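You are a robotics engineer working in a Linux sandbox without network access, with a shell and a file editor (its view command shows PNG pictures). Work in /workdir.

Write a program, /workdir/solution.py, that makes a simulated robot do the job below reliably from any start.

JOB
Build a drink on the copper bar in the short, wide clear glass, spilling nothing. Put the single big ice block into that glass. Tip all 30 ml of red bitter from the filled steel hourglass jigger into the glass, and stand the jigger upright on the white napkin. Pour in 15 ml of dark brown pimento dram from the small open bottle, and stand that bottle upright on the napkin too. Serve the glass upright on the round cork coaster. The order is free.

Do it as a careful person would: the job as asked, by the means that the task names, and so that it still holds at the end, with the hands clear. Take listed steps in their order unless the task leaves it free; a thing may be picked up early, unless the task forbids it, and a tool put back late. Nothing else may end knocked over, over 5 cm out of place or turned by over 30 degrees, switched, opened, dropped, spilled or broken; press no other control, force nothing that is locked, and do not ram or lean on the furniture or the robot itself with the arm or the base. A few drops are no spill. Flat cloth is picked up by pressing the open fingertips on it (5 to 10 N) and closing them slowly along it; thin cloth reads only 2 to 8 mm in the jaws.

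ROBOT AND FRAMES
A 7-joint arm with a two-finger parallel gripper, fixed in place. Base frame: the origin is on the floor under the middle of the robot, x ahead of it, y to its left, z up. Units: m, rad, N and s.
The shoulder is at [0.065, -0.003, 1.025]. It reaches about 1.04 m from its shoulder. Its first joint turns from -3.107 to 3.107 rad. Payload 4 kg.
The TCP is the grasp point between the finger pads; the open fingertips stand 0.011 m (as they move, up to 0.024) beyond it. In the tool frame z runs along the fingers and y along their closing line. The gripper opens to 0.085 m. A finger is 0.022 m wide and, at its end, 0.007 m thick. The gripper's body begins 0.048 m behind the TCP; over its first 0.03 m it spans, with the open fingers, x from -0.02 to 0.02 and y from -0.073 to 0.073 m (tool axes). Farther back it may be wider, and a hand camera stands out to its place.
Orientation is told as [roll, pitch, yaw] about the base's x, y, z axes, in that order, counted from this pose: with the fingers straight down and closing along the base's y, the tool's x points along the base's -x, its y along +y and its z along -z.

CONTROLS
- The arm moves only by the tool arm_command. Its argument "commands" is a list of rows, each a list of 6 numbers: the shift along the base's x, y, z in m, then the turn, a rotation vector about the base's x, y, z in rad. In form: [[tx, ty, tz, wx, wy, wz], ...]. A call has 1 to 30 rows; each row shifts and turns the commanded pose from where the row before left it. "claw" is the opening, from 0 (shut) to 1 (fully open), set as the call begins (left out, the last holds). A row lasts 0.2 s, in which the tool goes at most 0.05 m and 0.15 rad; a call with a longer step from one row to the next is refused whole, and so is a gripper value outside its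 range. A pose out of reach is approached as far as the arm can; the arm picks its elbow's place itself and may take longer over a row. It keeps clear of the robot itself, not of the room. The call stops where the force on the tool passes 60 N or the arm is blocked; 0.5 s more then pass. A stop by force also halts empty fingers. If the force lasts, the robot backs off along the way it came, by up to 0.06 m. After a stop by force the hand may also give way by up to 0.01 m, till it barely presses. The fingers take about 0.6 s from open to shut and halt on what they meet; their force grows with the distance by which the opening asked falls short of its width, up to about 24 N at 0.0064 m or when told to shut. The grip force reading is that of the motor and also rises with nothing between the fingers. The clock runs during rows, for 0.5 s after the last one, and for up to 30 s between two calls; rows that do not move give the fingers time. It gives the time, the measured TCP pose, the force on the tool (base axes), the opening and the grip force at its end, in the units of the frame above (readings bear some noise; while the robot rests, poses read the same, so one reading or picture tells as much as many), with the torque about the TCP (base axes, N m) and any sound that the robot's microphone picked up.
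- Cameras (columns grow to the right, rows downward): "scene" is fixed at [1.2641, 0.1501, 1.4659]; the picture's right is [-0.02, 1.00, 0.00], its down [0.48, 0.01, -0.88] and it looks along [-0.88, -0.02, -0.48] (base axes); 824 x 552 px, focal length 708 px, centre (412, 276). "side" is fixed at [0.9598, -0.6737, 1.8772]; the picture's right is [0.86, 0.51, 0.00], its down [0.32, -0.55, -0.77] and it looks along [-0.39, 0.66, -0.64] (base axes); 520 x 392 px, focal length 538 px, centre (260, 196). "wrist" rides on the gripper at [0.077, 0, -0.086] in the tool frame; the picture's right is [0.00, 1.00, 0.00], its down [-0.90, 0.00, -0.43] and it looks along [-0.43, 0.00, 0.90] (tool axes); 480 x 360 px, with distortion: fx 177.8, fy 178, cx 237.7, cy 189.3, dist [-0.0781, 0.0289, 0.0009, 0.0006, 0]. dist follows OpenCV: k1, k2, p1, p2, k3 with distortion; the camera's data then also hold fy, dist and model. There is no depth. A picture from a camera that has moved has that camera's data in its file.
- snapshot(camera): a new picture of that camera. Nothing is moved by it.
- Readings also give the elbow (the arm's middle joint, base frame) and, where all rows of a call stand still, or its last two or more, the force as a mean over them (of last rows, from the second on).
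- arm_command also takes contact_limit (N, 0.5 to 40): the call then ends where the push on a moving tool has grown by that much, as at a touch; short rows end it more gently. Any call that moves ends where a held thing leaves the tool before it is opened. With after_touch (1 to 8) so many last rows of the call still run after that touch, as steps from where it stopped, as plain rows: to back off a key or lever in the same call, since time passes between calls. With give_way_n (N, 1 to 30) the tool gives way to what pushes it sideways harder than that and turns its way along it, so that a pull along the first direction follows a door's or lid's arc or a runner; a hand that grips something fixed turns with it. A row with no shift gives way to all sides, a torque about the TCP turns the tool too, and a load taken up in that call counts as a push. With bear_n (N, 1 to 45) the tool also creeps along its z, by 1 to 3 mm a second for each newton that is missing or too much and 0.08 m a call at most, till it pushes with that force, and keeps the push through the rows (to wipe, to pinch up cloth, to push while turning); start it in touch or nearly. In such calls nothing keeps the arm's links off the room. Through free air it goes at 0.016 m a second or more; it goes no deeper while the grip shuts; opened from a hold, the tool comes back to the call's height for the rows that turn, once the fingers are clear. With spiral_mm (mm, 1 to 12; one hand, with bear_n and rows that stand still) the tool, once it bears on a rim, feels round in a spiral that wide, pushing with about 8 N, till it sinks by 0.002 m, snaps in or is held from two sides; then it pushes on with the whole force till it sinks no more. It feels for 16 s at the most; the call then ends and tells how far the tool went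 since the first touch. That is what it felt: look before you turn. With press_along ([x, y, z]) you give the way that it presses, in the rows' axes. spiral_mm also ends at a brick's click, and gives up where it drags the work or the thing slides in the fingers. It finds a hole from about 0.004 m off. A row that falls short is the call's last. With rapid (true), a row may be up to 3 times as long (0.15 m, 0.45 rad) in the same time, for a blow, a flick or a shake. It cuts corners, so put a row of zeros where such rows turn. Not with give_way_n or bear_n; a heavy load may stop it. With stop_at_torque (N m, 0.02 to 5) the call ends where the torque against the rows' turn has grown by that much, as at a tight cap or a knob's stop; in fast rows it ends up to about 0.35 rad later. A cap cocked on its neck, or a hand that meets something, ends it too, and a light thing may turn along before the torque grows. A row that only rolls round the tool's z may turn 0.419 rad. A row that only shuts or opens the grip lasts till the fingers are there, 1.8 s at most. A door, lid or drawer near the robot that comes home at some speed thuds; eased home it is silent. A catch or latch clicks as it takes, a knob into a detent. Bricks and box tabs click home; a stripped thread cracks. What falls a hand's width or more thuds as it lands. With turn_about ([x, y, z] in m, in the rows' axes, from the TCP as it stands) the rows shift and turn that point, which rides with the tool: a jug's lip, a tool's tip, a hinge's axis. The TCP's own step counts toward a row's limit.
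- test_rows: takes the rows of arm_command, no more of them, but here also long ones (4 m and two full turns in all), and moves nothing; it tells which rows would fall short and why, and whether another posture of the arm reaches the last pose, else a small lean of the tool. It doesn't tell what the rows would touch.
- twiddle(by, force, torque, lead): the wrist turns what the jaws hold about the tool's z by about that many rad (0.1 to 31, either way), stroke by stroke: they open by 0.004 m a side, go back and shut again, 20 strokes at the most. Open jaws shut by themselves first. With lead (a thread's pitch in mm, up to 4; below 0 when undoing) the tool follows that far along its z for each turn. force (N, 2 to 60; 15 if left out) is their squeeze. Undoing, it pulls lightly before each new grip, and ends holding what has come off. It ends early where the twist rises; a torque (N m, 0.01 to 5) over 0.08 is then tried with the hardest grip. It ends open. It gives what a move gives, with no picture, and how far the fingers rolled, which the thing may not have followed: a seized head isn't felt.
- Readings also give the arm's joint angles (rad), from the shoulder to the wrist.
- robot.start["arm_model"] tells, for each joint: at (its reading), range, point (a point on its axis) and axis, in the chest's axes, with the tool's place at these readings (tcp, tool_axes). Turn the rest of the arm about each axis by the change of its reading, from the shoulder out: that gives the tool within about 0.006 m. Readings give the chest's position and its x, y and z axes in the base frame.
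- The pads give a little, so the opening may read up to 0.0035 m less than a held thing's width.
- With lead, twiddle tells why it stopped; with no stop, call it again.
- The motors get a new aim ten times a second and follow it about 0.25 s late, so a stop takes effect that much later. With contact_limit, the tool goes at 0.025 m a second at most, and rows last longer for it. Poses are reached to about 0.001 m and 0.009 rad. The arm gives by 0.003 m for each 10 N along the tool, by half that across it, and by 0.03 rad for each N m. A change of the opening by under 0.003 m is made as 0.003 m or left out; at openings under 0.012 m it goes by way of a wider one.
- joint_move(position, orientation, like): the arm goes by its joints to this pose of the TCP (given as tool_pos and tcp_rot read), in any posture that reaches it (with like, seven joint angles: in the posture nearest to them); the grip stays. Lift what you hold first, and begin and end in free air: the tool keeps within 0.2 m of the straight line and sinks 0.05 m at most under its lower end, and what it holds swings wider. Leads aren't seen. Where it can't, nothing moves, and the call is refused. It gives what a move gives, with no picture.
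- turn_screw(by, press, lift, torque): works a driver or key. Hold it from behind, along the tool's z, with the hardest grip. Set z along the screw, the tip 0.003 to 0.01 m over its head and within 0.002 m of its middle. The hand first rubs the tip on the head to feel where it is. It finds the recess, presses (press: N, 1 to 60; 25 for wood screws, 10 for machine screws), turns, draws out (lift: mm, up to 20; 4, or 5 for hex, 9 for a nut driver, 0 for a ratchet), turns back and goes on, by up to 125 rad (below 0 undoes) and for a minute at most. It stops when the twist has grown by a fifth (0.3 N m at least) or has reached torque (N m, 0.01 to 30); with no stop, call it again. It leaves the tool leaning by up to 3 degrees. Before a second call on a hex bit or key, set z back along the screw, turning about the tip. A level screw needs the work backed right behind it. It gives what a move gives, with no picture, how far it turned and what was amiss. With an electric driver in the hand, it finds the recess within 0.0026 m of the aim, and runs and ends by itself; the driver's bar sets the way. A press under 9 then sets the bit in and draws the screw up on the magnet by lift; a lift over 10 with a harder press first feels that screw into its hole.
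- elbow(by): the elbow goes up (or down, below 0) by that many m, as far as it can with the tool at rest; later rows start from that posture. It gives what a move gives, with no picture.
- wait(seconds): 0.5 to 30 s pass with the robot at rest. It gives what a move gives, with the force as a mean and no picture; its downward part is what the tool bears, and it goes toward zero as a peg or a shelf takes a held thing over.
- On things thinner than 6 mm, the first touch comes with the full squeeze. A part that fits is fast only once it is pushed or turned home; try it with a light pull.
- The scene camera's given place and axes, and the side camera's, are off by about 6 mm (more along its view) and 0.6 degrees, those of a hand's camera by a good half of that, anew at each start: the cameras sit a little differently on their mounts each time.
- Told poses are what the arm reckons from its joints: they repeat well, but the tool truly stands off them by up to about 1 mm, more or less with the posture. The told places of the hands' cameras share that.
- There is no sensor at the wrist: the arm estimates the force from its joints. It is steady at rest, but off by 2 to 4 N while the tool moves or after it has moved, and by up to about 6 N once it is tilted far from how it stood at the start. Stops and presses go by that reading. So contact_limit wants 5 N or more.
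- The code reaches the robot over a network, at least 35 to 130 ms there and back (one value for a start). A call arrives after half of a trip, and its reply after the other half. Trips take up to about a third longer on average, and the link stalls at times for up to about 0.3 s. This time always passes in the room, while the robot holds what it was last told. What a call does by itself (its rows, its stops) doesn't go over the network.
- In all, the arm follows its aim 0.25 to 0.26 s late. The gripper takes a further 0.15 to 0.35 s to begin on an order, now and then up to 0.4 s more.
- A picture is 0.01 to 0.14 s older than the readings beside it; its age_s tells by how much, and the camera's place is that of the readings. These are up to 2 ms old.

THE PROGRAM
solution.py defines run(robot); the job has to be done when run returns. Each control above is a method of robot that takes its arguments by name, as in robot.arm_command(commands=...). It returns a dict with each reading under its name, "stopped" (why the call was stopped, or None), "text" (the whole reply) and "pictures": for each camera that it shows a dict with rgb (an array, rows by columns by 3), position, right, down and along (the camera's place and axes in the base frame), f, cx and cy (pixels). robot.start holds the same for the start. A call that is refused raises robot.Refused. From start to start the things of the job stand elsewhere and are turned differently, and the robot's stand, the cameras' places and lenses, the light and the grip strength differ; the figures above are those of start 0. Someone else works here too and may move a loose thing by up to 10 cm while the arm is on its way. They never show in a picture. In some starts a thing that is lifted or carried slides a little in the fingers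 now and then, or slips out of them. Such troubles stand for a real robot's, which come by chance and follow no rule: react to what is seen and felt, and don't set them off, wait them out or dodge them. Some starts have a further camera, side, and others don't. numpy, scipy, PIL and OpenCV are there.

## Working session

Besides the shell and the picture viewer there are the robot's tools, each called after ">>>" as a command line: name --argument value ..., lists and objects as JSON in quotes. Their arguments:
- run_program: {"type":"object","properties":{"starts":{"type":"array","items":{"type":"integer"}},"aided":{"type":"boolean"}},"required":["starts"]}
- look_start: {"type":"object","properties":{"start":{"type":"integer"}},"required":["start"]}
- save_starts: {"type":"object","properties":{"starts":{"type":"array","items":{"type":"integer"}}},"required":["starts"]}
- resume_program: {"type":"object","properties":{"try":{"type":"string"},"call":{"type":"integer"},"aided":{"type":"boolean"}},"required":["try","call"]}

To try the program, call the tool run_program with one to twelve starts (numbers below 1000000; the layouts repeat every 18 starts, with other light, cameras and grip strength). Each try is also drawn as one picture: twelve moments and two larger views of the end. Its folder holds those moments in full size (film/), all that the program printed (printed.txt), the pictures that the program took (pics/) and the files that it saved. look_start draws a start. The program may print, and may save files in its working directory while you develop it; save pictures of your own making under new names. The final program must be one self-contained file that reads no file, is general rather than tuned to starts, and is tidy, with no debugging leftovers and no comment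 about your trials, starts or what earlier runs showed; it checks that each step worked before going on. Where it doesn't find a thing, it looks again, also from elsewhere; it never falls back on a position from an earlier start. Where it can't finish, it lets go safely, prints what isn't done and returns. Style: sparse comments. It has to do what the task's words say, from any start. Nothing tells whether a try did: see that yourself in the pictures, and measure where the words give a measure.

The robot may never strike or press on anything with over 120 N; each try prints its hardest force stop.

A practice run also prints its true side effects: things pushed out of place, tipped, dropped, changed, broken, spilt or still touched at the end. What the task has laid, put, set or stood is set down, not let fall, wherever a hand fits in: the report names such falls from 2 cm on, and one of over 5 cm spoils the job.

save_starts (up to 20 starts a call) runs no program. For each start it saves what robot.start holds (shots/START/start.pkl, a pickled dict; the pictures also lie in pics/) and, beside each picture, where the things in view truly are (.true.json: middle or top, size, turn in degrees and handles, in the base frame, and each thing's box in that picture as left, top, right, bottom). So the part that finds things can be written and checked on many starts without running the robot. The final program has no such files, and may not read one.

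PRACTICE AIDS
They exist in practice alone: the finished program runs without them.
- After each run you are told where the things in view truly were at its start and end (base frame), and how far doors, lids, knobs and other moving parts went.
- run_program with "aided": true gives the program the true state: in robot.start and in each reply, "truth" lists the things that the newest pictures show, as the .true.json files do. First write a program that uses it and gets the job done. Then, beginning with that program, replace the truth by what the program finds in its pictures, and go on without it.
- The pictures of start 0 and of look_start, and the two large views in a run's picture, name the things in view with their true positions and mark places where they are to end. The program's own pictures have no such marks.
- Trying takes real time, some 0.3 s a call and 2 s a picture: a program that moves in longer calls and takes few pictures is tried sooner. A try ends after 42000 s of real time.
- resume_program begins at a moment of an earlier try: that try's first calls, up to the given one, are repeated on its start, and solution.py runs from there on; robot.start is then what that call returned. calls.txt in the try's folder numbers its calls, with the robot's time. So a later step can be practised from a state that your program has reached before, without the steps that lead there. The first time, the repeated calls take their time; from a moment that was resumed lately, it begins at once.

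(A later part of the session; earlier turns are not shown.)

View /workdir/runs/019_start0/film.png

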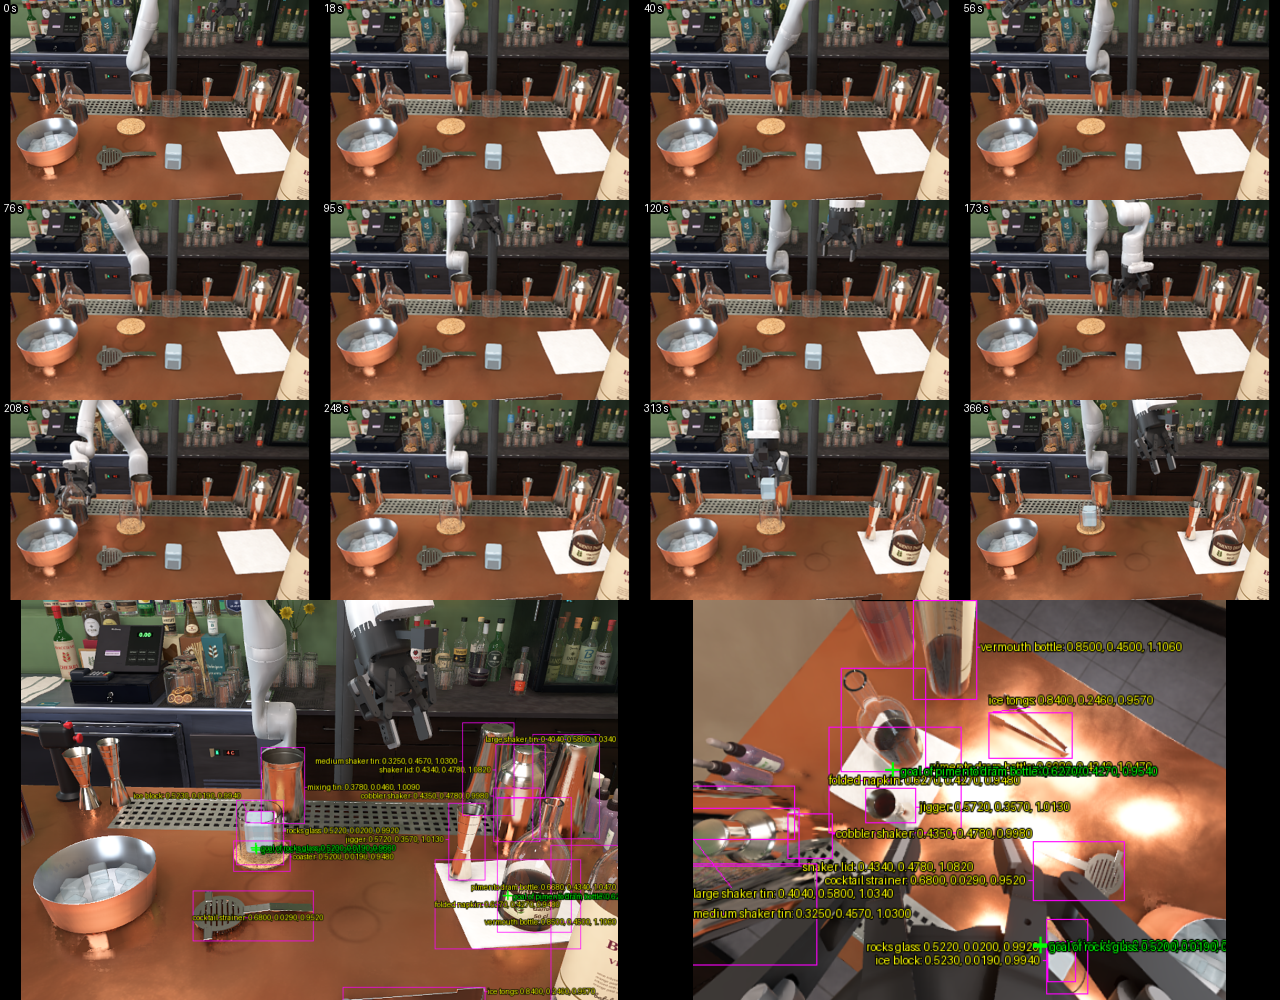

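```bash
cd /workdir && ls && cat mk.sh && wc -l src/* exp/wrap.py exp/dry.py && cat exp/wrap.py exp/dry.py
```

```text
__pycache__
cal.pkl
clutter.pkl
dev.py
exp
k1.py
k2.py
lib.py
mk.sh
mounts.pkl
o.txt
p1.py
p2.py
p3.py
p4.py
p5.py
p6.py
p6v.py
pics
rims.pkl
rings.pkl
runs
shots
solution.py
src
start0
t1.py
t10.py
t11.py
t12.py
t13.py
t2.py
t3.py
t4.py
t5.py
t6.py
t7.py
t8.py
t9.py
tools.py
v
#!/bin/bash
# mk.sh final | dry | wet
cat src/a_head.py src/b_kin.py src/c_see.py src/d_plan.py src/e_arm.py src/f_job.py > solution.py
[ $1 = final ] && exit
cat exp/wrap.py >> solution.py
[ $1 = dry ] && cat exp/dry.py >> solution.py
[ -n "$2" ] && cat exp/$2.py >> solution.py
python -m py_compile solution.py
   16 src/a_head.py
  121 src/b_kin.py
  331 src/c_see.py
  307 src/d_plan.py
   68 src/e_arm.py
  339 src/f_job.py
   79 exp/wrap.py
    5 exp/dry.py
 1266 total


# ================================================================ development wrapper
import builtins, pickle, time, traceback, os
np.set_printoptions(precision=3, suppress=True, linewidth=200)
_log = open('log.txt', 'w'); T0 = time.time(); TR = {}; CUR = {'t': 0, 'n': 0}; KEEP = []
NAMES = {'glass': 'rocks glass', 'jigger': 'jigger', 'bottle': 'pimento dram bottle', 'ice block': 'ice block', 'coaster': 'coaster', 'napkin': 'folded napkin'}
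def log(*a): builtins.print('[%d %.1f %d]' % (CUR['n'], CUR['t'], time.time() - T0), *a, file=_log, flush=True)
def print(*a): log('PRINT', *a); builtins.print(*a)
class Spy:
    def __init__(s, robot): s.robot = robot; s.start = robot.start; s.Refused = robot.Refused; s.note(s.start)
    def note(s, r):
        CUR['t'] = r.get('t', CUR['t']); job = CUR.get('job')
        for t in r.get('truth') or []:
            if 'centre' in t:
                old = TR.get(t['name'])
                if old and norm(np.array(old['centre']) - t['centre']) > 0.004 and not (job and job.held and NAMES[job.held.name] == t['name']):
                    log('TRUTH moved', t['name'], old['centre'], '->', t['centre'], 'tilt', t.get('tilt'), 'last seen', old['when'], 'tcp', job.arm.tool[:3, 3] if job else None)
                TR[t['name']] = dict(t, when=CUR['t'], n=CUR['n'])
        extra = [l for l in r.get('text', '').split('\n') if 'sound' in l.lower() or 'heard' in l.lower()]
        if r.get('stopped') or extra: log('STOP', r.get('stopped'), extra, r.get('tool_pos'), r.get('force'), r.get('width'))
    def __getattr__(s, name):
        def call(**k):
            CUR['n'] += 1
            try: r = getattr(s.robot, name)(**k)
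            except s.Refused as e: log('REFUSED', name, e); raise
            s.note(r); return r
        return call
def err(th):
    t = TR.get(NAMES[th.name])
    if th.at is None: return th.name[:3] + ' None'
    return th.name[:3] + ' %s' % (np.round((th.xy - t['centre'][:2]) * 1e3, 1) if t else th.xy)
def patch(cls, name):
    def deco(f):
        old = getattr(cls, name); setattr(cls, name, lambda self, *a, **k: f(old, self, *a, **k))
    return deco
def keep(job, view, tag):
    KEEP.append(dict(rgb=cv2.imencode('.png', view.rgb)[1], tool=view.tool, width=job.arm.width, tag=tag, n=CUR['n'], t=CUR['t'], mount=job.arm.lens.mount, held=job.held and job.held.name, hold=job.hold,
                     at={t.name: t.at for t in job.things}, truth={k: TR[k] for k in NAMES.values() if k in TR}))
@patch(Job, 'look')
def _(old, job):
    v = old(job); keep(job, v, 'look'); th = job.held; t = th and TR.get(NAMES[th.name])
    if t and t['n'] == CUR['n']:
        at = job.arm.tool @ np.linalg.inv(job.hold); d = place(np.linalg.inv(at), np.array([t['centre']]))[0] - [0, 0, th.height / 2]
        dt = t['tilt'] - np.degrees(np.arccos(min(1, at[2, 2])))
        if norm(d) > 0.003 or abs(dt) > 2: log('INHAND', th.name, np.round(d * 1e3, 1), 'dtilt %.0f' % dt, 'w', job.arm.width)
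    return v
@patch(Job, 'confirm')
def _(old, job, th, view=None):
    view = view or job.look(); KEEP[-1]['tag'] = 'confirm ' + th.name
    sc, seen = agreement(view, th, nudged(th.at, lattice(span(.006, .001), span(.006, .001), rad(span(4 * th.square, 1)))), True); e0 = err(th)
    try: return old(job, th, view)
    finally: log('confirm %s %.2f seen %.2f' % (th.name, sc.max(), seen[sc.argmax()]), e0[4:], '->', err(th)[4:], 'held' if job.held else '', 'z %.3f' % (job.arm.tool[2, 3] - BAR))
@patch(Job, 'survey')
def _(old, job): old(job); log('survey', *[err(t) for t in job.things], len(job.planner.clutter)); pickle.dump((job.planner.clutter, {t.name: t.at for t in job.things}), open('survey.pkl', 'wb'))
@patch(Job, 'seek')
def _(old, job, th, views, patch_):
    old(job, th, views, patch_)
    if len(views) < 22 or th.grip:
        C = patch_.candidates(views, th, th.at[2, 3] if th.at is not None else BAR)
        log('seek', err(th), len(views), ['%.2f*%.2f' % (s, job.likeness(th, a, views)) for s, a in C[:3]])
@patch(Planner, 'pick_up')
def _(old, pl, th, stages):
    t0 = time.time(); r = old(pl, th, stages); log('PLAN', th.name, r and '%.2f' % r.cost, r and [round(leg_risk([l]), 2) for l in r.legs], r and r.first, '%.1fs' % (time.time() - t0)); CUR['route'] = r; return r
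@patch(Job, 'take')
def _(old, job, th, *st):
    r = old(job, th, *st); log('took', th.name, job.arm.width); return r
@patch(Job, 'lower')
def _(old, job, goal, limit):
    try: old(job, goal, limit)
    finally: log('lowered to %.1f' % ((job.arm.tool[2, 3] - goal[2, 3]) * 1e3), 'w', job.arm.width)
@patch(Job, 'set_down')
def _(old, job, goal, up):
    old(job, goal, up); log('set down; q off plan by %.2f' % np.abs(job.arm.q - CUR['route'].last).max())
def run(robot):
    try:
        job = CUR['job'] = Job(Spy(robot)); job.run()
    except Exception: log(traceback.format_exc()); raise
    finally: pickle.dump(KEEP, open('keep.pkl', 'wb')); log('END')
def _dry_bitter(self, curve):
    self.confirm(self.glass); self.tilt(curve, 0, 22); self.confirm(self.glass); self.poured.add(self.jigger); self.tilt(curve, 22, 0)
def _dry_dram(self, curve):
    self.confirm(self.glass); self.tilt(curve, 28, 64); self.confirm(self.glass); self.poured.add(self.bottle); self.tilt(curve, 64, 28)
Job.tip_bitter = _dry_bitter; Job.measure_dram = _dry_dram
```

```bash
cd /workdir && cat src/a_head.py src/b_kin.py src/e_arm.py
```

```text
"""Builds the drink: glass onto the coaster, pimento dram, red bitter, ice."""
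import functools
import operator
from collections import Counter, namedtuple

import cv2
import numpy as np
from scipy import fft, ndimage
from scipy.spatial.transform import Rotation

rad = np.radians
norm = np.linalg.norm
first = operator.itemgetter(0)
UP = np.array([0.0, 0.0, 1.0])


# ---------------------------------------------------------------- poses and kinematics

def turn(vector):
    return Rotation.from_rotvec(vector).as_matrix()


def pose(position, axes=np.eye(3)):
    T = np.eye(4)
    T[:3, :3], T[:3, 3] = axes, position
    return T


def heading(az):
    return np.array([np.cos(az), np.sin(az), 0.0])


def aim(az, pitch):
    """Tool axes with the fingers pitched up from straight down towards az, the camera on top."""
    return turn(az * UP) @ turn([0, -pitch, 0]) @ np.diag([1.0, -1.0, -1.0])


def shifted(T, shift):
    return pose(T[:3, 3] + shift, T[:3, :3])


def place(T, points):
    return points @ np.swapaxes(T[..., :3, :3], -1, -2) + T[..., None, :3, 3]


def difference(A, B):
    """Shift and rotation vector that lead from poses A to poses B."""
    R = B[..., :3, :3] @ np.swapaxes(A[..., :3, :3], -1, -2)
    spin = Rotation.from_matrix(R.reshape(-1, 3, 3)).as_rotvec().reshape(R.shape[:-1])
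    return np.concatenate([B[..., :3, 3] - A[..., :3, 3], spin], -1)


def resample(keys, step, swing, ease=0, parts=1):
    """Poses along the polyline of key poses, at most step and swing apart, eased in and out."""
    keys = np.asarray(keys)
    d = difference(keys[:-1], keys[1:])
    cost = np.maximum(np.maximum(norm(d[:, :3], axis=1) / step, norm(d[:, 3:], axis=1) / swing), 1e-6)
    marks = np.r_[0, np.cumsum(cost)]
    n = int(marks[-1] + ease) + parts
    k = np.arange(n) + 0.5
    speed = np.minimum(1, np.minimum(k, n - k) / max(ease, 1e-6))
    at = np.cumsum(speed) / speed.sum() * marks[-1]
    i = np.clip(np.searchsorted(marks, at) - 1, 0, len(d) - 1)
    part = d[i] * ((at - marks[i]) / cost[i])[:, None]
    out = keys[i].copy()
    out[:, :3, 3] += part[:, :3]
    out[:, :3, :3] = turn(part[:, 3:]) @ out[:, :3, :3]
    return out


class Chain:
    """The arm's kinematics, for many postures at once."""

    def __init__(self, start):
        model, chest = start["arm_model"], np.array(start["chest position"])
        self.zero, self.limits = np.array(model["at"]), np.array(model["range"])
        self.points = np.array(model["point"]) + chest
        self.axes = np.array(model["axis"]) / norm(model["axis"], axis=1)[:, None]
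        self.tool = pose(model["tcp"] + chest, Rotation.from_matrix(np.array(model["tool_axes"]).T).as_matrix())
        self.wrist = place(np.linalg.inv(self.tool), self.points[5:6])[0]
        self.skew = np.cross(np.eye(3), self.axes[:, None, :])

    def forward(self, q):
        """Tool poses, and a point and the axis of each joint."""
        n = len(q)
        R, t = np.broadcast_to(np.eye(3), (n, 3, 3)), np.zeros((n, 3))
        points, axes = np.empty((n, 7, 3)), np.empty((n, 7, 3))
        for i, K in enumerate(self.skew):
            points[:, i], axes[:, i] = R @ self.points[i] + t, R @ self.axes[i]
            a = (q[:, i] - self.zero[i])[:, None, None]
            R = R @ (np.eye(3) + np.sin(a) * K + (1 - np.cos(a)) * (K @ K))
            t = points[:, i] - R @ self.points[i]
        T = np.zeros((n, 4, 4))
        T[:, :3, :3], T[:, :3, 3], T[:, 3, 3] = R, t, 1
        return T @ self.tool, points, axes

    def approach(self, q, goals, steps):
        """Least joint motion towards the goals, as the arm itself chooses it; also what is left over."""
        for _ in range(steps):
            T, points, axes = self.forward(q)
            miss = difference(T, goals)
            J = np.concatenate([np.cross(axes, T[:, None, :3, 3] - points), axes], -1)
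            dq = (J @ np.linalg.solve(np.swapaxes(J, 1, 2) @ J + 1e-5 * np.eye(6), miss[..., None]))[..., 0]
            q = q + dq / np.maximum(1, np.abs(dq).max(1, keepdims=True) / 0.5)
        return q, np.abs(miss).max(1)

    def slack(self, q):
        return np.minimum(q - self.limits[:, 0], self.limits[:, 1] - q).min(-1)

    def follow(self, q, paths):
        """Joint paths along tool paths, and how well each keeps off limits and singularities (rad)."""
        n = max(len(p) for p in paths)
        goals = np.array([np.concatenate([p, np.repeat(p[-1:], n - len(p), 0)]) for p in paths])
        Q, good = [], np.full(len(q), np.inf)
        for k in range(n):
            new, miss = self.approach(q, goals[:, k], 3)
            jump = np.abs(new - q).max(1)
            good = np.minimum(good, np.where(miss < 2e-3, np.minimum(self.slack(new), 0.55 - jump), -1))
            q = new
            Q.append(q)
        return np.stack(Q, 1), good

    def postures(self, goals):
        """Elbow-up postures for each goal pose, as (index of the goal, joint angles)."""
        seeds = np.array([[j1, 0.3, j3, 1.6, 0, j6, 0] for j6 in (1.0, -1.0)
                          for j1, j3 in ((0, 0), (0.5, 0.6), (-0.5, -0.6), (0.8, 0), (-0.8, 0))])
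        index = np.repeat(np.arange(len(goals)), len(seeds))
        goals = np.asarray(goals)[index]
        q = np.tile(seeds, (len(index) // len(seeds), 1))
        wrist = place(goals, self.wrist[None])[:, 0]
        q[:, 0] += np.arctan2(wrist[:, 1], np.maximum(wrist[:, 0] - self.points[0, 0], 0.1))
        q, miss = self.approach(q, goals, 25)
        q = (q + np.pi) % (2 * np.pi) - np.pi
        ok = (miss < 1e-3) & (self.slack(q) > 0.04) & (self.forward(q)[1][:, 3, 2] > self.points[1, 2] + 0.2)
        return index[ok], q[ok]


# ---------------------------------------------------------------- the arm

DOWN = np.diag([-1.0, 1.0, -1.0])


class Mishap(Exception):
    """A step did not go as planned; things names what has to be looked for again."""

    def __init__(self, what, *things):
        super().__init__(what)
        self.things = things


class Arm:
    def __init__(self, robot):
        self.robot, self.chain = robot, Chain(robot.start)
        self.read(robot.start)
        self.aimed = self.tool
        self.lens = Lens(robot.start["pictures"]["wrist"], self.tool)

    def read(self, reply):
        self.tool = pose(reply["tool_pos"], Rotation.from_euler("xyz", reply["tcp_rot"]).as_matrix() @ DOWN)
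        self.q, self.width = np.array(reply["joint angles"]), reply["width"]
        return reply.get("stopped")

    def send(self, poses, still=0, **options):
        """One call through the poses; returns why it ended early, if it did."""
        path = np.array([self.aimed, *poses])
        rows = difference(path[:-1], path[1:]).tolist() if len(path) > 1 else []
        stopped = self.read(self.robot.arm_command(commands=rows + [[0.0] * 6] * still, **options))
        miss = difference(path[-1], self.tool)
        if not stopped and (norm(miss[:3]) > 0.012 or norm(miss[3:]) > 0.08):
            stopped = "the arm fell short"
        self.aimed = self.tool if stopped else path[-1]
        return stopped

    def rows(self, poses, still=0, **options):
        stopped = self.send(poses, still, **options)
        if stopped:
            raise Mishap(stopped)

    def glide(self, keys, step=0.03, swing=0.1, **options):
        """Moves through the key poses, easing in and out of each call."""
        path = resample([self.aimed, *keys], step / 2, swing / 2)
        for part in np.array_split(path, len(path) // 46 + 1):
            self.rows(resample([self.aimed, *part], step, swing, ease=2), **options)

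    def swing(self, goal, like):
        """A move by the joints; False if it is refused."""
        orientation = Rotation.from_matrix(goal[:3, :3] @ DOWN).as_euler("xyz")
        try:
            reply = self.robot.joint_move(position=goal[:3, 3].tolist(), orientation=orientation.tolist(), like=like.tolist())
        except self.robot.Refused:
            return False
        stopped = self.read(reply)
        self.aimed = self.tool if stopped else goal
        if stopped:
            raise Mishap(stopped)
        self.rows([], 1)
        return True

    def grip(self, opening):
        self.send([], 3, claw=min(1.0, opening / OPEN))

    def look(self):
        return View(self.lens, self.robot.snapshot(camera="wrist")["pictures"]["wrist"]["rgb"], self.tool, self.width)
```

```bash
cd /workdir && cat src/f_job.py
```

```text
# ---------------------------------------------------------------- the job

# pitches and rolls are (cost, degrees). The fingers' last way to the thing is reach along them and rise down.
Grip = namedtuple("Grip", "height back pitches opening release reach rise width")
# The lip stays back from the glass's middle; stay keeps the foot away while the thing is still upright.
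Spout = namedtuple("Spout", "back stay rolls least most")


def polar(r, az, z, pitch, aside=0):
    return pose(np.r_[COLUMN[:2], BAR + z] + r * heading(rad(az)), aim(rad(az + aside), rad(pitch)))


HIGH_VIEWS = ([polar(0.335, az, 0.395, 28) for az in (65, 45, 22, 0, -22, -45)]
              + [polar(0.505, az, 0.385, 24) for az in (-35, -17, 0, 17, 35, 52)]
              + [polar(0.685, az, 0.395, 42) for az in (42, 28, 10, -10, -30)]
              + [polar(0.425, az, 0.385, 50, -70) for az in (-30, -5, 20)]
              + [polar(0.425, az, 0.385, 50, 70) for az in (45, 20, -5)])
LOW_VIEWS = ([polar(0.365, az, 0.265, 25) for az in (-22, 0, 22, 45)]
             + [polar(0.565, az, 0.255, 14) for az in (25, 5, -15)]
             + [polar(0.485, az, 0.255, 0, 120) for az in (-10, 10, 30)]
             + [polar(0.485, az, 0.255, 0, -120) for az in (30, 10, -10)])


def views_round(xy):
    out = outward(xy)
    pitch = np.interp(norm(xy - COLUMN[:2]), (0.45, 0.7), (15, 38))
    return [pose(np.r_[xy, BAR + 0.265] + ahead * heading(out) + aside * heading(out + np.pi / 2), aim(out, rad(pitch)))
            for ahead, aside in ((-0.11, 0), (-0.05, 0.1), (0.03, 0.04), (0.0, -0.03), (-0.05, -0.1))]


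def disc(at, radius, z):
    points = lattice(span(radius, radius / 4), span(radius, radius / 4), [z])
    return place(at, points[norm(points[:, :2], axis=1) <= radius])


def redness(colour):
    return 1 - colour[1] / max(colour[0], 1)


class Job:
    def __init__(self, robot):
        self.arm = Arm(robot)
        self.coaster = Thing("coaster", [(0, 50), (6, 50)], 0.3)
        self.napkin = Thing("napkin", [(0, 100), (6, 100)], 0.25, square=True)
        self.glass = Thing("glass", [(0, 37), (83, 38.5)], 0.16, rim=37.2, lines=True,
                           grip=Grip(0.06, 0, ((0, 0), (0.15, 15)), OPEN, OPEN, 0.02, 0.03, 0.075))
        self.bottle = Thing("bottle", [(0, 41), (97, 41), (110, 38), (120, 33), (130, 26), (140, 19), (150, 14), (156, 13), (190, 13)],
                            0.22, rim=12, sides=True, grip=Grip(0.068, 0.004, ((0, 70), (0.1, 77)), OPEN, OPEN, 0.02, 0.075, 0.079),
                            spout=Spout(-0.006, 0.186, ((0, -42), (0, 42)), 28, 98))
        self.jigger = Thing("jigger", [(0, 19), (48, 10.5), (123, 20.5)], 0.22, sides=True,
                            grip=Grip(0.05, 0, ((0, 56), (0.05, 66)), 0.065, 0.065, 0.035, 0.02, 0.023),
                            spout=Spout(0.012, 0.072, ((0, 0), (0.03, -45), (0.03, 45), (0.08, -90), (0.08, 90)), 0, 108))
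        self.ice = Thing("ice block", [(0, 23), (62, 23)], 0.3, square=True,
                         grip=Grip(0.058, 0, ((0, 0), (0.2, 10), (0.6, 20)), 0.07, 0.05, 0.0, 0.05, 0.045))
        self.things = [self.coaster, self.napkin, self.glass, self.bottle, self.jigger, self.ice]
        self.planner = Planner(self.arm.chain, self.things[2:])
        self.held = self.hold = None
        self.poured = set()

    # ------------------------------------------------------------ where things are

    def stands_on(self, thing, base, at=None):
        at = thing.at if at is None else at
        if at is None or base.at is None:
            return False
        local = np.abs(place(np.linalg.inv(base.at), at[None, :3, 3])[0, :2])
        return (local.max() if base.square else norm(local)) < base.radius - thing.profile[0, 1] - 0.003

    def level(self, thing, at):
        """The height of what is under a thing at this pose."""
        if thing is self.ice and self.stands_on(thing, self.glass, at):
            return self.glass.at[2, 3] + GLASS_FLOOR
        flats = [base for base in (self.coaster, self.napkin) if thing.grip and self.stands_on(thing, base, at)]
        return BAR + sum(base.height for base in flats[:1])

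    def likeness(self, thing, at, views):
        """A weight for the colour at a pose: glass and coaster are light, the filled jigger is red inside."""
        if thing is self.jigger and thing not in self.poured:
            points, weigh = disc(at, 0.008, 0.1), lambda colour: (redness(colour) - 0.15) / 0.25
        elif thing in (self.glass, self.coaster) and not self.poured:
            points, weigh = disc(at, 0.025, thing.height / 3), lambda colour: (colour[0] - 50) / 100
        else:
            return 1
        steep = sorted(views, key=lambda view: norm(view.camera[:2, 3] - at[:2, 3]) / (view.camera[2, 3] - points[0, 2]))
        colours = [colour for colour in (view.colour(points) for view in steep[:8]) if colour is not None]
        return np.clip(weigh(np.median(colours[:4], 0)), 0.5, 1) if colours else 0.5

    def seek(self, thing, views, patch):
        """Sets the thing's pose from several views, or None if it isn't in the patch."""
        def rank(candidate):
            score, at = candidate
            stays = thing.at is not None and norm(at[:2, 3] - thing.xy) < 0.01
            return score * self.likeness(thing, at, views) * (1 + 0.3 * stays)

        feet = [BAR] if not thing.grip else [BAR, BAR + 0.006] + [BAR + 0.006 + GLASS_FLOOR] * (thing is self.ice)
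        found = [candidate for foot in feet for candidate in patch.candidates(views, thing, foot)]
        score, at = max(((rank(candidate), candidate[1]) for candidate in found), key=first, default=(0, None))
        if score > thing.least:
            at[2, 3] = self.level(thing, at)
            thing.at = refined([view for view in views if norm(view.camera[:2, 3] - at[:2, 3]) < 0.25] or views, thing, at)
        else:
            thing.at = None

    def looks_from(self, poses):
        return [self.arm.look() for goal in poses if self.swing(goal)]

    def survey(self):
        """Looks over the whole bar, from high up and then, where there is room, from lower down."""
        bar, flats = Patch([0.18, -0.72], [1.0, 0.72]), [self.coaster, self.napkin]
        views = []
        for poses in (HIGH_VIEWS, LOW_VIEWS):
            views += self.looks_from(poses)
            for thing in flats:
                self.seek(thing, views, bar)
            calibrate(self.arm.lens, views, [thing for thing in flats if thing.at is not None])
            for view in views:
                view.fields = {}
            rims = bar.rims(views)
            self.planner.clutter = clutter_posts(rims)
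        for thing in self.things[2:]:
            self.seek(thing, views, bar)
        for thing in self.things:
            if thing.at is not None:
                rims = rims[~thing.explains(rims)]
        self.planner.clutter = clutter_posts(rims)

    def locate(self, *things):
        """Looks for the things round where they were, and over the whole bar if one isn't there."""
        views, places = [], []
        for thing in things:
            if thing.at is not None:
                if all(norm(thing.xy - xy) > 0.08 for xy in places):
                    views += self.looks_from(views_round(thing.xy))
                    places.append(thing.xy)
                if views:
                    self.seek(thing, views, Patch(thing.xy - thing.radius - 0.16, thing.xy + thing.radius + 0.16))
        if any(thing.at is None for thing in things):
            self.survey()

    def look(self):
        view = self.arm.look()
        if self.held not in (None, self.glass):
            view.hide(self.held, self.arm.tool @ np.linalg.inv(self.hold))
        return view

    def confirm(self, thing, view=None):
        """Checks in one picture that the thing is still at its place, and corrects that a little."""
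        view = view or self.look()
        poses = nudged(thing.at, lattice(span(0.006, 0.001), span(0.006, 0.001), rad(span(4 * thing.square, 1))))
        score, seen = agreement(view, thing, poses, True)
        best = score.argmax()
        if seen[best] > 0.3:
            if score[best] < thing.least + 0.05:
                raise Mishap(f"the {thing.name} is not where it was", thing)
            if seen[best] > 0.6:
                thing.at = refined([view], thing, poses[best], True)

    # ------------------------------------------------------------ moves

    def swing(self, goal, like=None):
        """Takes the empty hand to a high pose by a clear way; False if there is none."""
        arm, planner = self.arm, self.planner

        def direct(goal, like):
            postures = arm.chain.postures([goal])[1] if like is None else like[None]
            costs = 0.2 * np.abs(postures - arm.q).sum(1) - 3 * np.minimum(arm.chain.slack(postures), 0.3) + 3 * (postures[:, 5] < 0)
            return any(planner.joint_gap(arm.q, q, arm.width) > 0.015 and arm.swing(goal, q) for q in postures[np.argsort(costs)])

        if hand_gap(goal[None], arm.width, planner.posts()) < 0.015:
            return False
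        if like is None and not len(arm.chain.postures([goal])[1]):
            return False
        return direct(goal, like) or any(direct(polar(0.42, np.degrees(outward(T[:2, 3])), 0.42, 35), None) and direct(goal, like)
                                         for T in (arm.tool, goal))

    def check_hold(self):
        if not -0.007 < self.arm.width - self.held.grip.width < 0.005:
            raise Mishap(f"the {self.held.name} is not in the hand as it should be")

    def take(self, thing, *stages):
        """Picks the thing up, and returns the legs that remain."""
        route = self.planner.pick_up(thing, stages)
        if not route or not self.swing(route.legs[0].keys[0], route.first):
            raise Mishap(f"there is no clear way for the {thing.name}", *self.things)
        (top, near, before), (_, grasp) = (np.linalg.inv(thing.at) @ np.array(leg.keys) for leg in route.legs[:2])
        self.arm.grip(thing.grip.opening)
        self.confirm(thing)
        for keys in (resample([top, near], 9, 9, parts=2)[:1], [near, before]):
            self.arm.glide(thing.at @ keys)
            self.confirm(thing)
        self.arm.glide(thing.at @ [before], 0.01)
        self.held, self.hold = thing, route.hold
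        self.arm.glide(thing.at @ [grasp], 0.006, contact_limit=10)
        self.arm.grip(0)
        self.check_hold()
        return route.legs[2:]

    def carry(self, leg):
        self.arm.glide(leg.keys[1:], 0.025, 0.08)
        self.check_hold()

    def lower(self, goal, limit):
        """Lowers the held thing until it bears; a touch above the expected height is tried once more."""
        arm = self.arm
        arm.glide([pose(np.r_[goal[:2, 3], arm.aimed[2, 3]], goal[:3, :3])], 0.01)
        for _ in range(6):
            before = arm.tool[2, 3]
            stopped = arm.send(resample([arm.aimed, shifted(goal, -0.004 * UP)], 0.004, 0.1)[:30], contact_limit=limit)
            self.check_hold()
            if stopped and "left the tool" in stopped:
                raise Mishap(stopped)
            if arm.tool[2, 3] < goal[2, 3] + 0.003 or stopped and before - arm.tool[2, 3] < 0.003:
                break
        if arm.tool[2, 3] > goal[2, 3] + 0.035:
            raise Mishap(f"something is in the way of the {self.held.name}", *self.things)

    def set_down(self, goal, up):
        """Sets the held thing down, lets go, takes the way up and checks that the thing stands."""
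        arm, thing = self.arm, self.held
        self.lower(goal, 6)
        arm.grip(thing.grip.release)
        thing.at, self.held = goal @ np.linalg.inv(self.hold), None
        arm.glide([backed_off(arm.aimed, thing.grip)], 0.012)
        arm.glide(up.keys[1:])
        self.confirm(thing)

    def stand(self, base, planned, carry, down, up):
        self.carry(carry)
        self.confirm(base)
        self.set_down(shifted(down.keys[-1], np.r_[base.xy - planned, 0]), up)

    def let_go(self):
        """Stands what is still held where it came from, or else where it is, and lifts the hand clear."""
        arm, thing = self.arm, self.held
        if thing and abs(arm.width - thing.grip.width) < 0.007:
            here = Route(0, self.hold, [Leg([arm.aimed], arm.width, None)], arm.q, arm.q)
            route = self.planner.onward(thing, [here], [self.planner.standing(thing, [(0, thing.at[:3, 3])])])
            try:
                if route:
                    self.carry(route.legs[1])
                    return self.set_down(route.legs[2].keys[-1], route.legs[3])
                at = arm.aimed @ np.linalg.inv(self.hold)
                self.lower(shifted(arm.aimed, (self.level(thing, at) - at[2, 3]) * UP), 6)
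            except Mishap as mishap:
                print(f"While letting go: {mishap}.")
        if self.held:
            thing.at = pose(np.r_[(arm.tool @ np.linalg.inv(self.hold))[:2, 3], BAR], thing.at[:3, :3])
            arm.grip(thing.grip.release)
            arm.send(resample([arm.aimed, backed_off(arm.aimed, thing.grip)], 0.01, 0.1))
            self.held = None
        posts = self.planner.posts()
        ways = [(cost, [Leg(keys, arm.width, posts)]) for cost, keys in ways_up(arm.aimed, arm.width)]
        routes = self.planner.followed([(Route(cost, None, [], arm.q, arm.q), legs) for cost, legs in safest(ways, 4) or ways])
        arm.send(resample((routes[0].legs if routes else ways[0][1])[0].keys, 0.025, 0.1, ease=2)[:30])
        arm.grip(OPEN)

    # ------------------------------------------------------------ steps

    def serve(self):
        planned = self.coaster.xy
        legs = self.take(self.glass, self.planner.standing(self.glass, [(0, np.r_[planned, BAR + self.coaster.height])]))
        self.stand(self.coaster, planned, *legs)

    def empty(self, thing, pour):
        """Pours from the thing, unless that is done, and stands it on the napkin."""
        napkin, planned = self.napkin, self.napkin.xy
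        reach = napkin.radius - thing.profile[0, 1] - 0.018
        feet = place(napkin.at, lattice(span(reach, reach), span(reach, reach), [napkin.height]))
        ranges = norm(feet[:, :2] - COLUMN[:2], axis=1)
        off_middle = norm(feet[:, :2] - napkin.xy, axis=1)
        costs = 2 * (ranges.max() - ranges) if thing is self.bottle else 0.5 * off_middle
        stages = [self.planner.tipping(thing, self.glass)] * (thing not in self.poured)
        legs = self.take(thing, *stages, self.planner.standing(thing, list(zip(costs, feet))))
        if stages:
            self.carry(legs[0])
            pour(legs[1].curve)
        self.stand(napkin, planned, *legs[-3:])

    def tilt(self, curve, start, end, swing=0.08):
        self.arm.glide([curve(self.hold, tilt) for tilt in np.linspace(start, end, 24)], 0.03, swing)

    def tip_bitter(self, curve):
        pass

    def measure_dram(self, curve):
        pass

    def add_ice(self):
        glass, planned = self.glass, self.glass.xy
        carry, over, sink, up = self.take(self.ice, self.planner.sinking(self.ice, glass))
        self.carry(carry)
        self.confirm(glass)
        self.carry(over)
        self.confirm(glass)
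        self.set_down(shifted(sink.keys[-1], np.r_[glass.xy - planned, 0]), up)

    def open_steps(self):
        """What is still to do, as its wording, the things it needs and the step."""
        steps = [("the glass on the coaster", self.glass, self.coaster, True, self.serve),
                 ("15 ml of dram in the glass and its bottle on the napkin", self.bottle, self.napkin, self.bottle in self.poured,
                  lambda: self.empty(self.bottle, self.measure_dram)),
                 ("the red bitter in the glass and the jigger on the napkin", self.jigger, self.napkin, self.jigger in self.poured,
                  lambda: self.empty(self.jigger, self.tip_bitter)),
                 ("the ice block in the glass", self.ice, self.glass, True, self.add_ice)]
        return [(words, (base, self.glass, thing), step) for words, thing, base, poured, step in steps
                if not (poured and self.stands_on(thing, base))]

    def run(self):
        failures, doubtful, checked = Counter(), (), False
        while sum(failures.values()) < 14:
            words = "looking"
            try:
                steps = [step for step in self.open_steps() if failures[step[0]] < 5]
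                if doubtful:
                    self.locate(*doubtful)
                    doubtful = ()
                elif steps:
                    (words, needs, step), checked = steps[0], False
                    missing = [thing for thing in needs if thing.at is None]
                    if missing:
                        failures[words] += 1
                        doubtful = missing
                    else:
                        step()
                elif checked:
                    break
                else:
                    doubtful, checked = self.things, True
            except (Mishap, self.arm.robot.Refused) as mishap:
                print(f"At {words}: {mishap}.")
                failures[words] += 1
                doubtful = [thing for thing in self.things if thing is self.held or thing in getattr(mishap, "things", ())]
                self.let_go()
        undone = [words for words, _, _ in self.open_steps()]
        print("Not done: " + "; ".join(undone) + "." if undone else "The drink is built and served.")


def run(robot):
    Job(robot).run()
```

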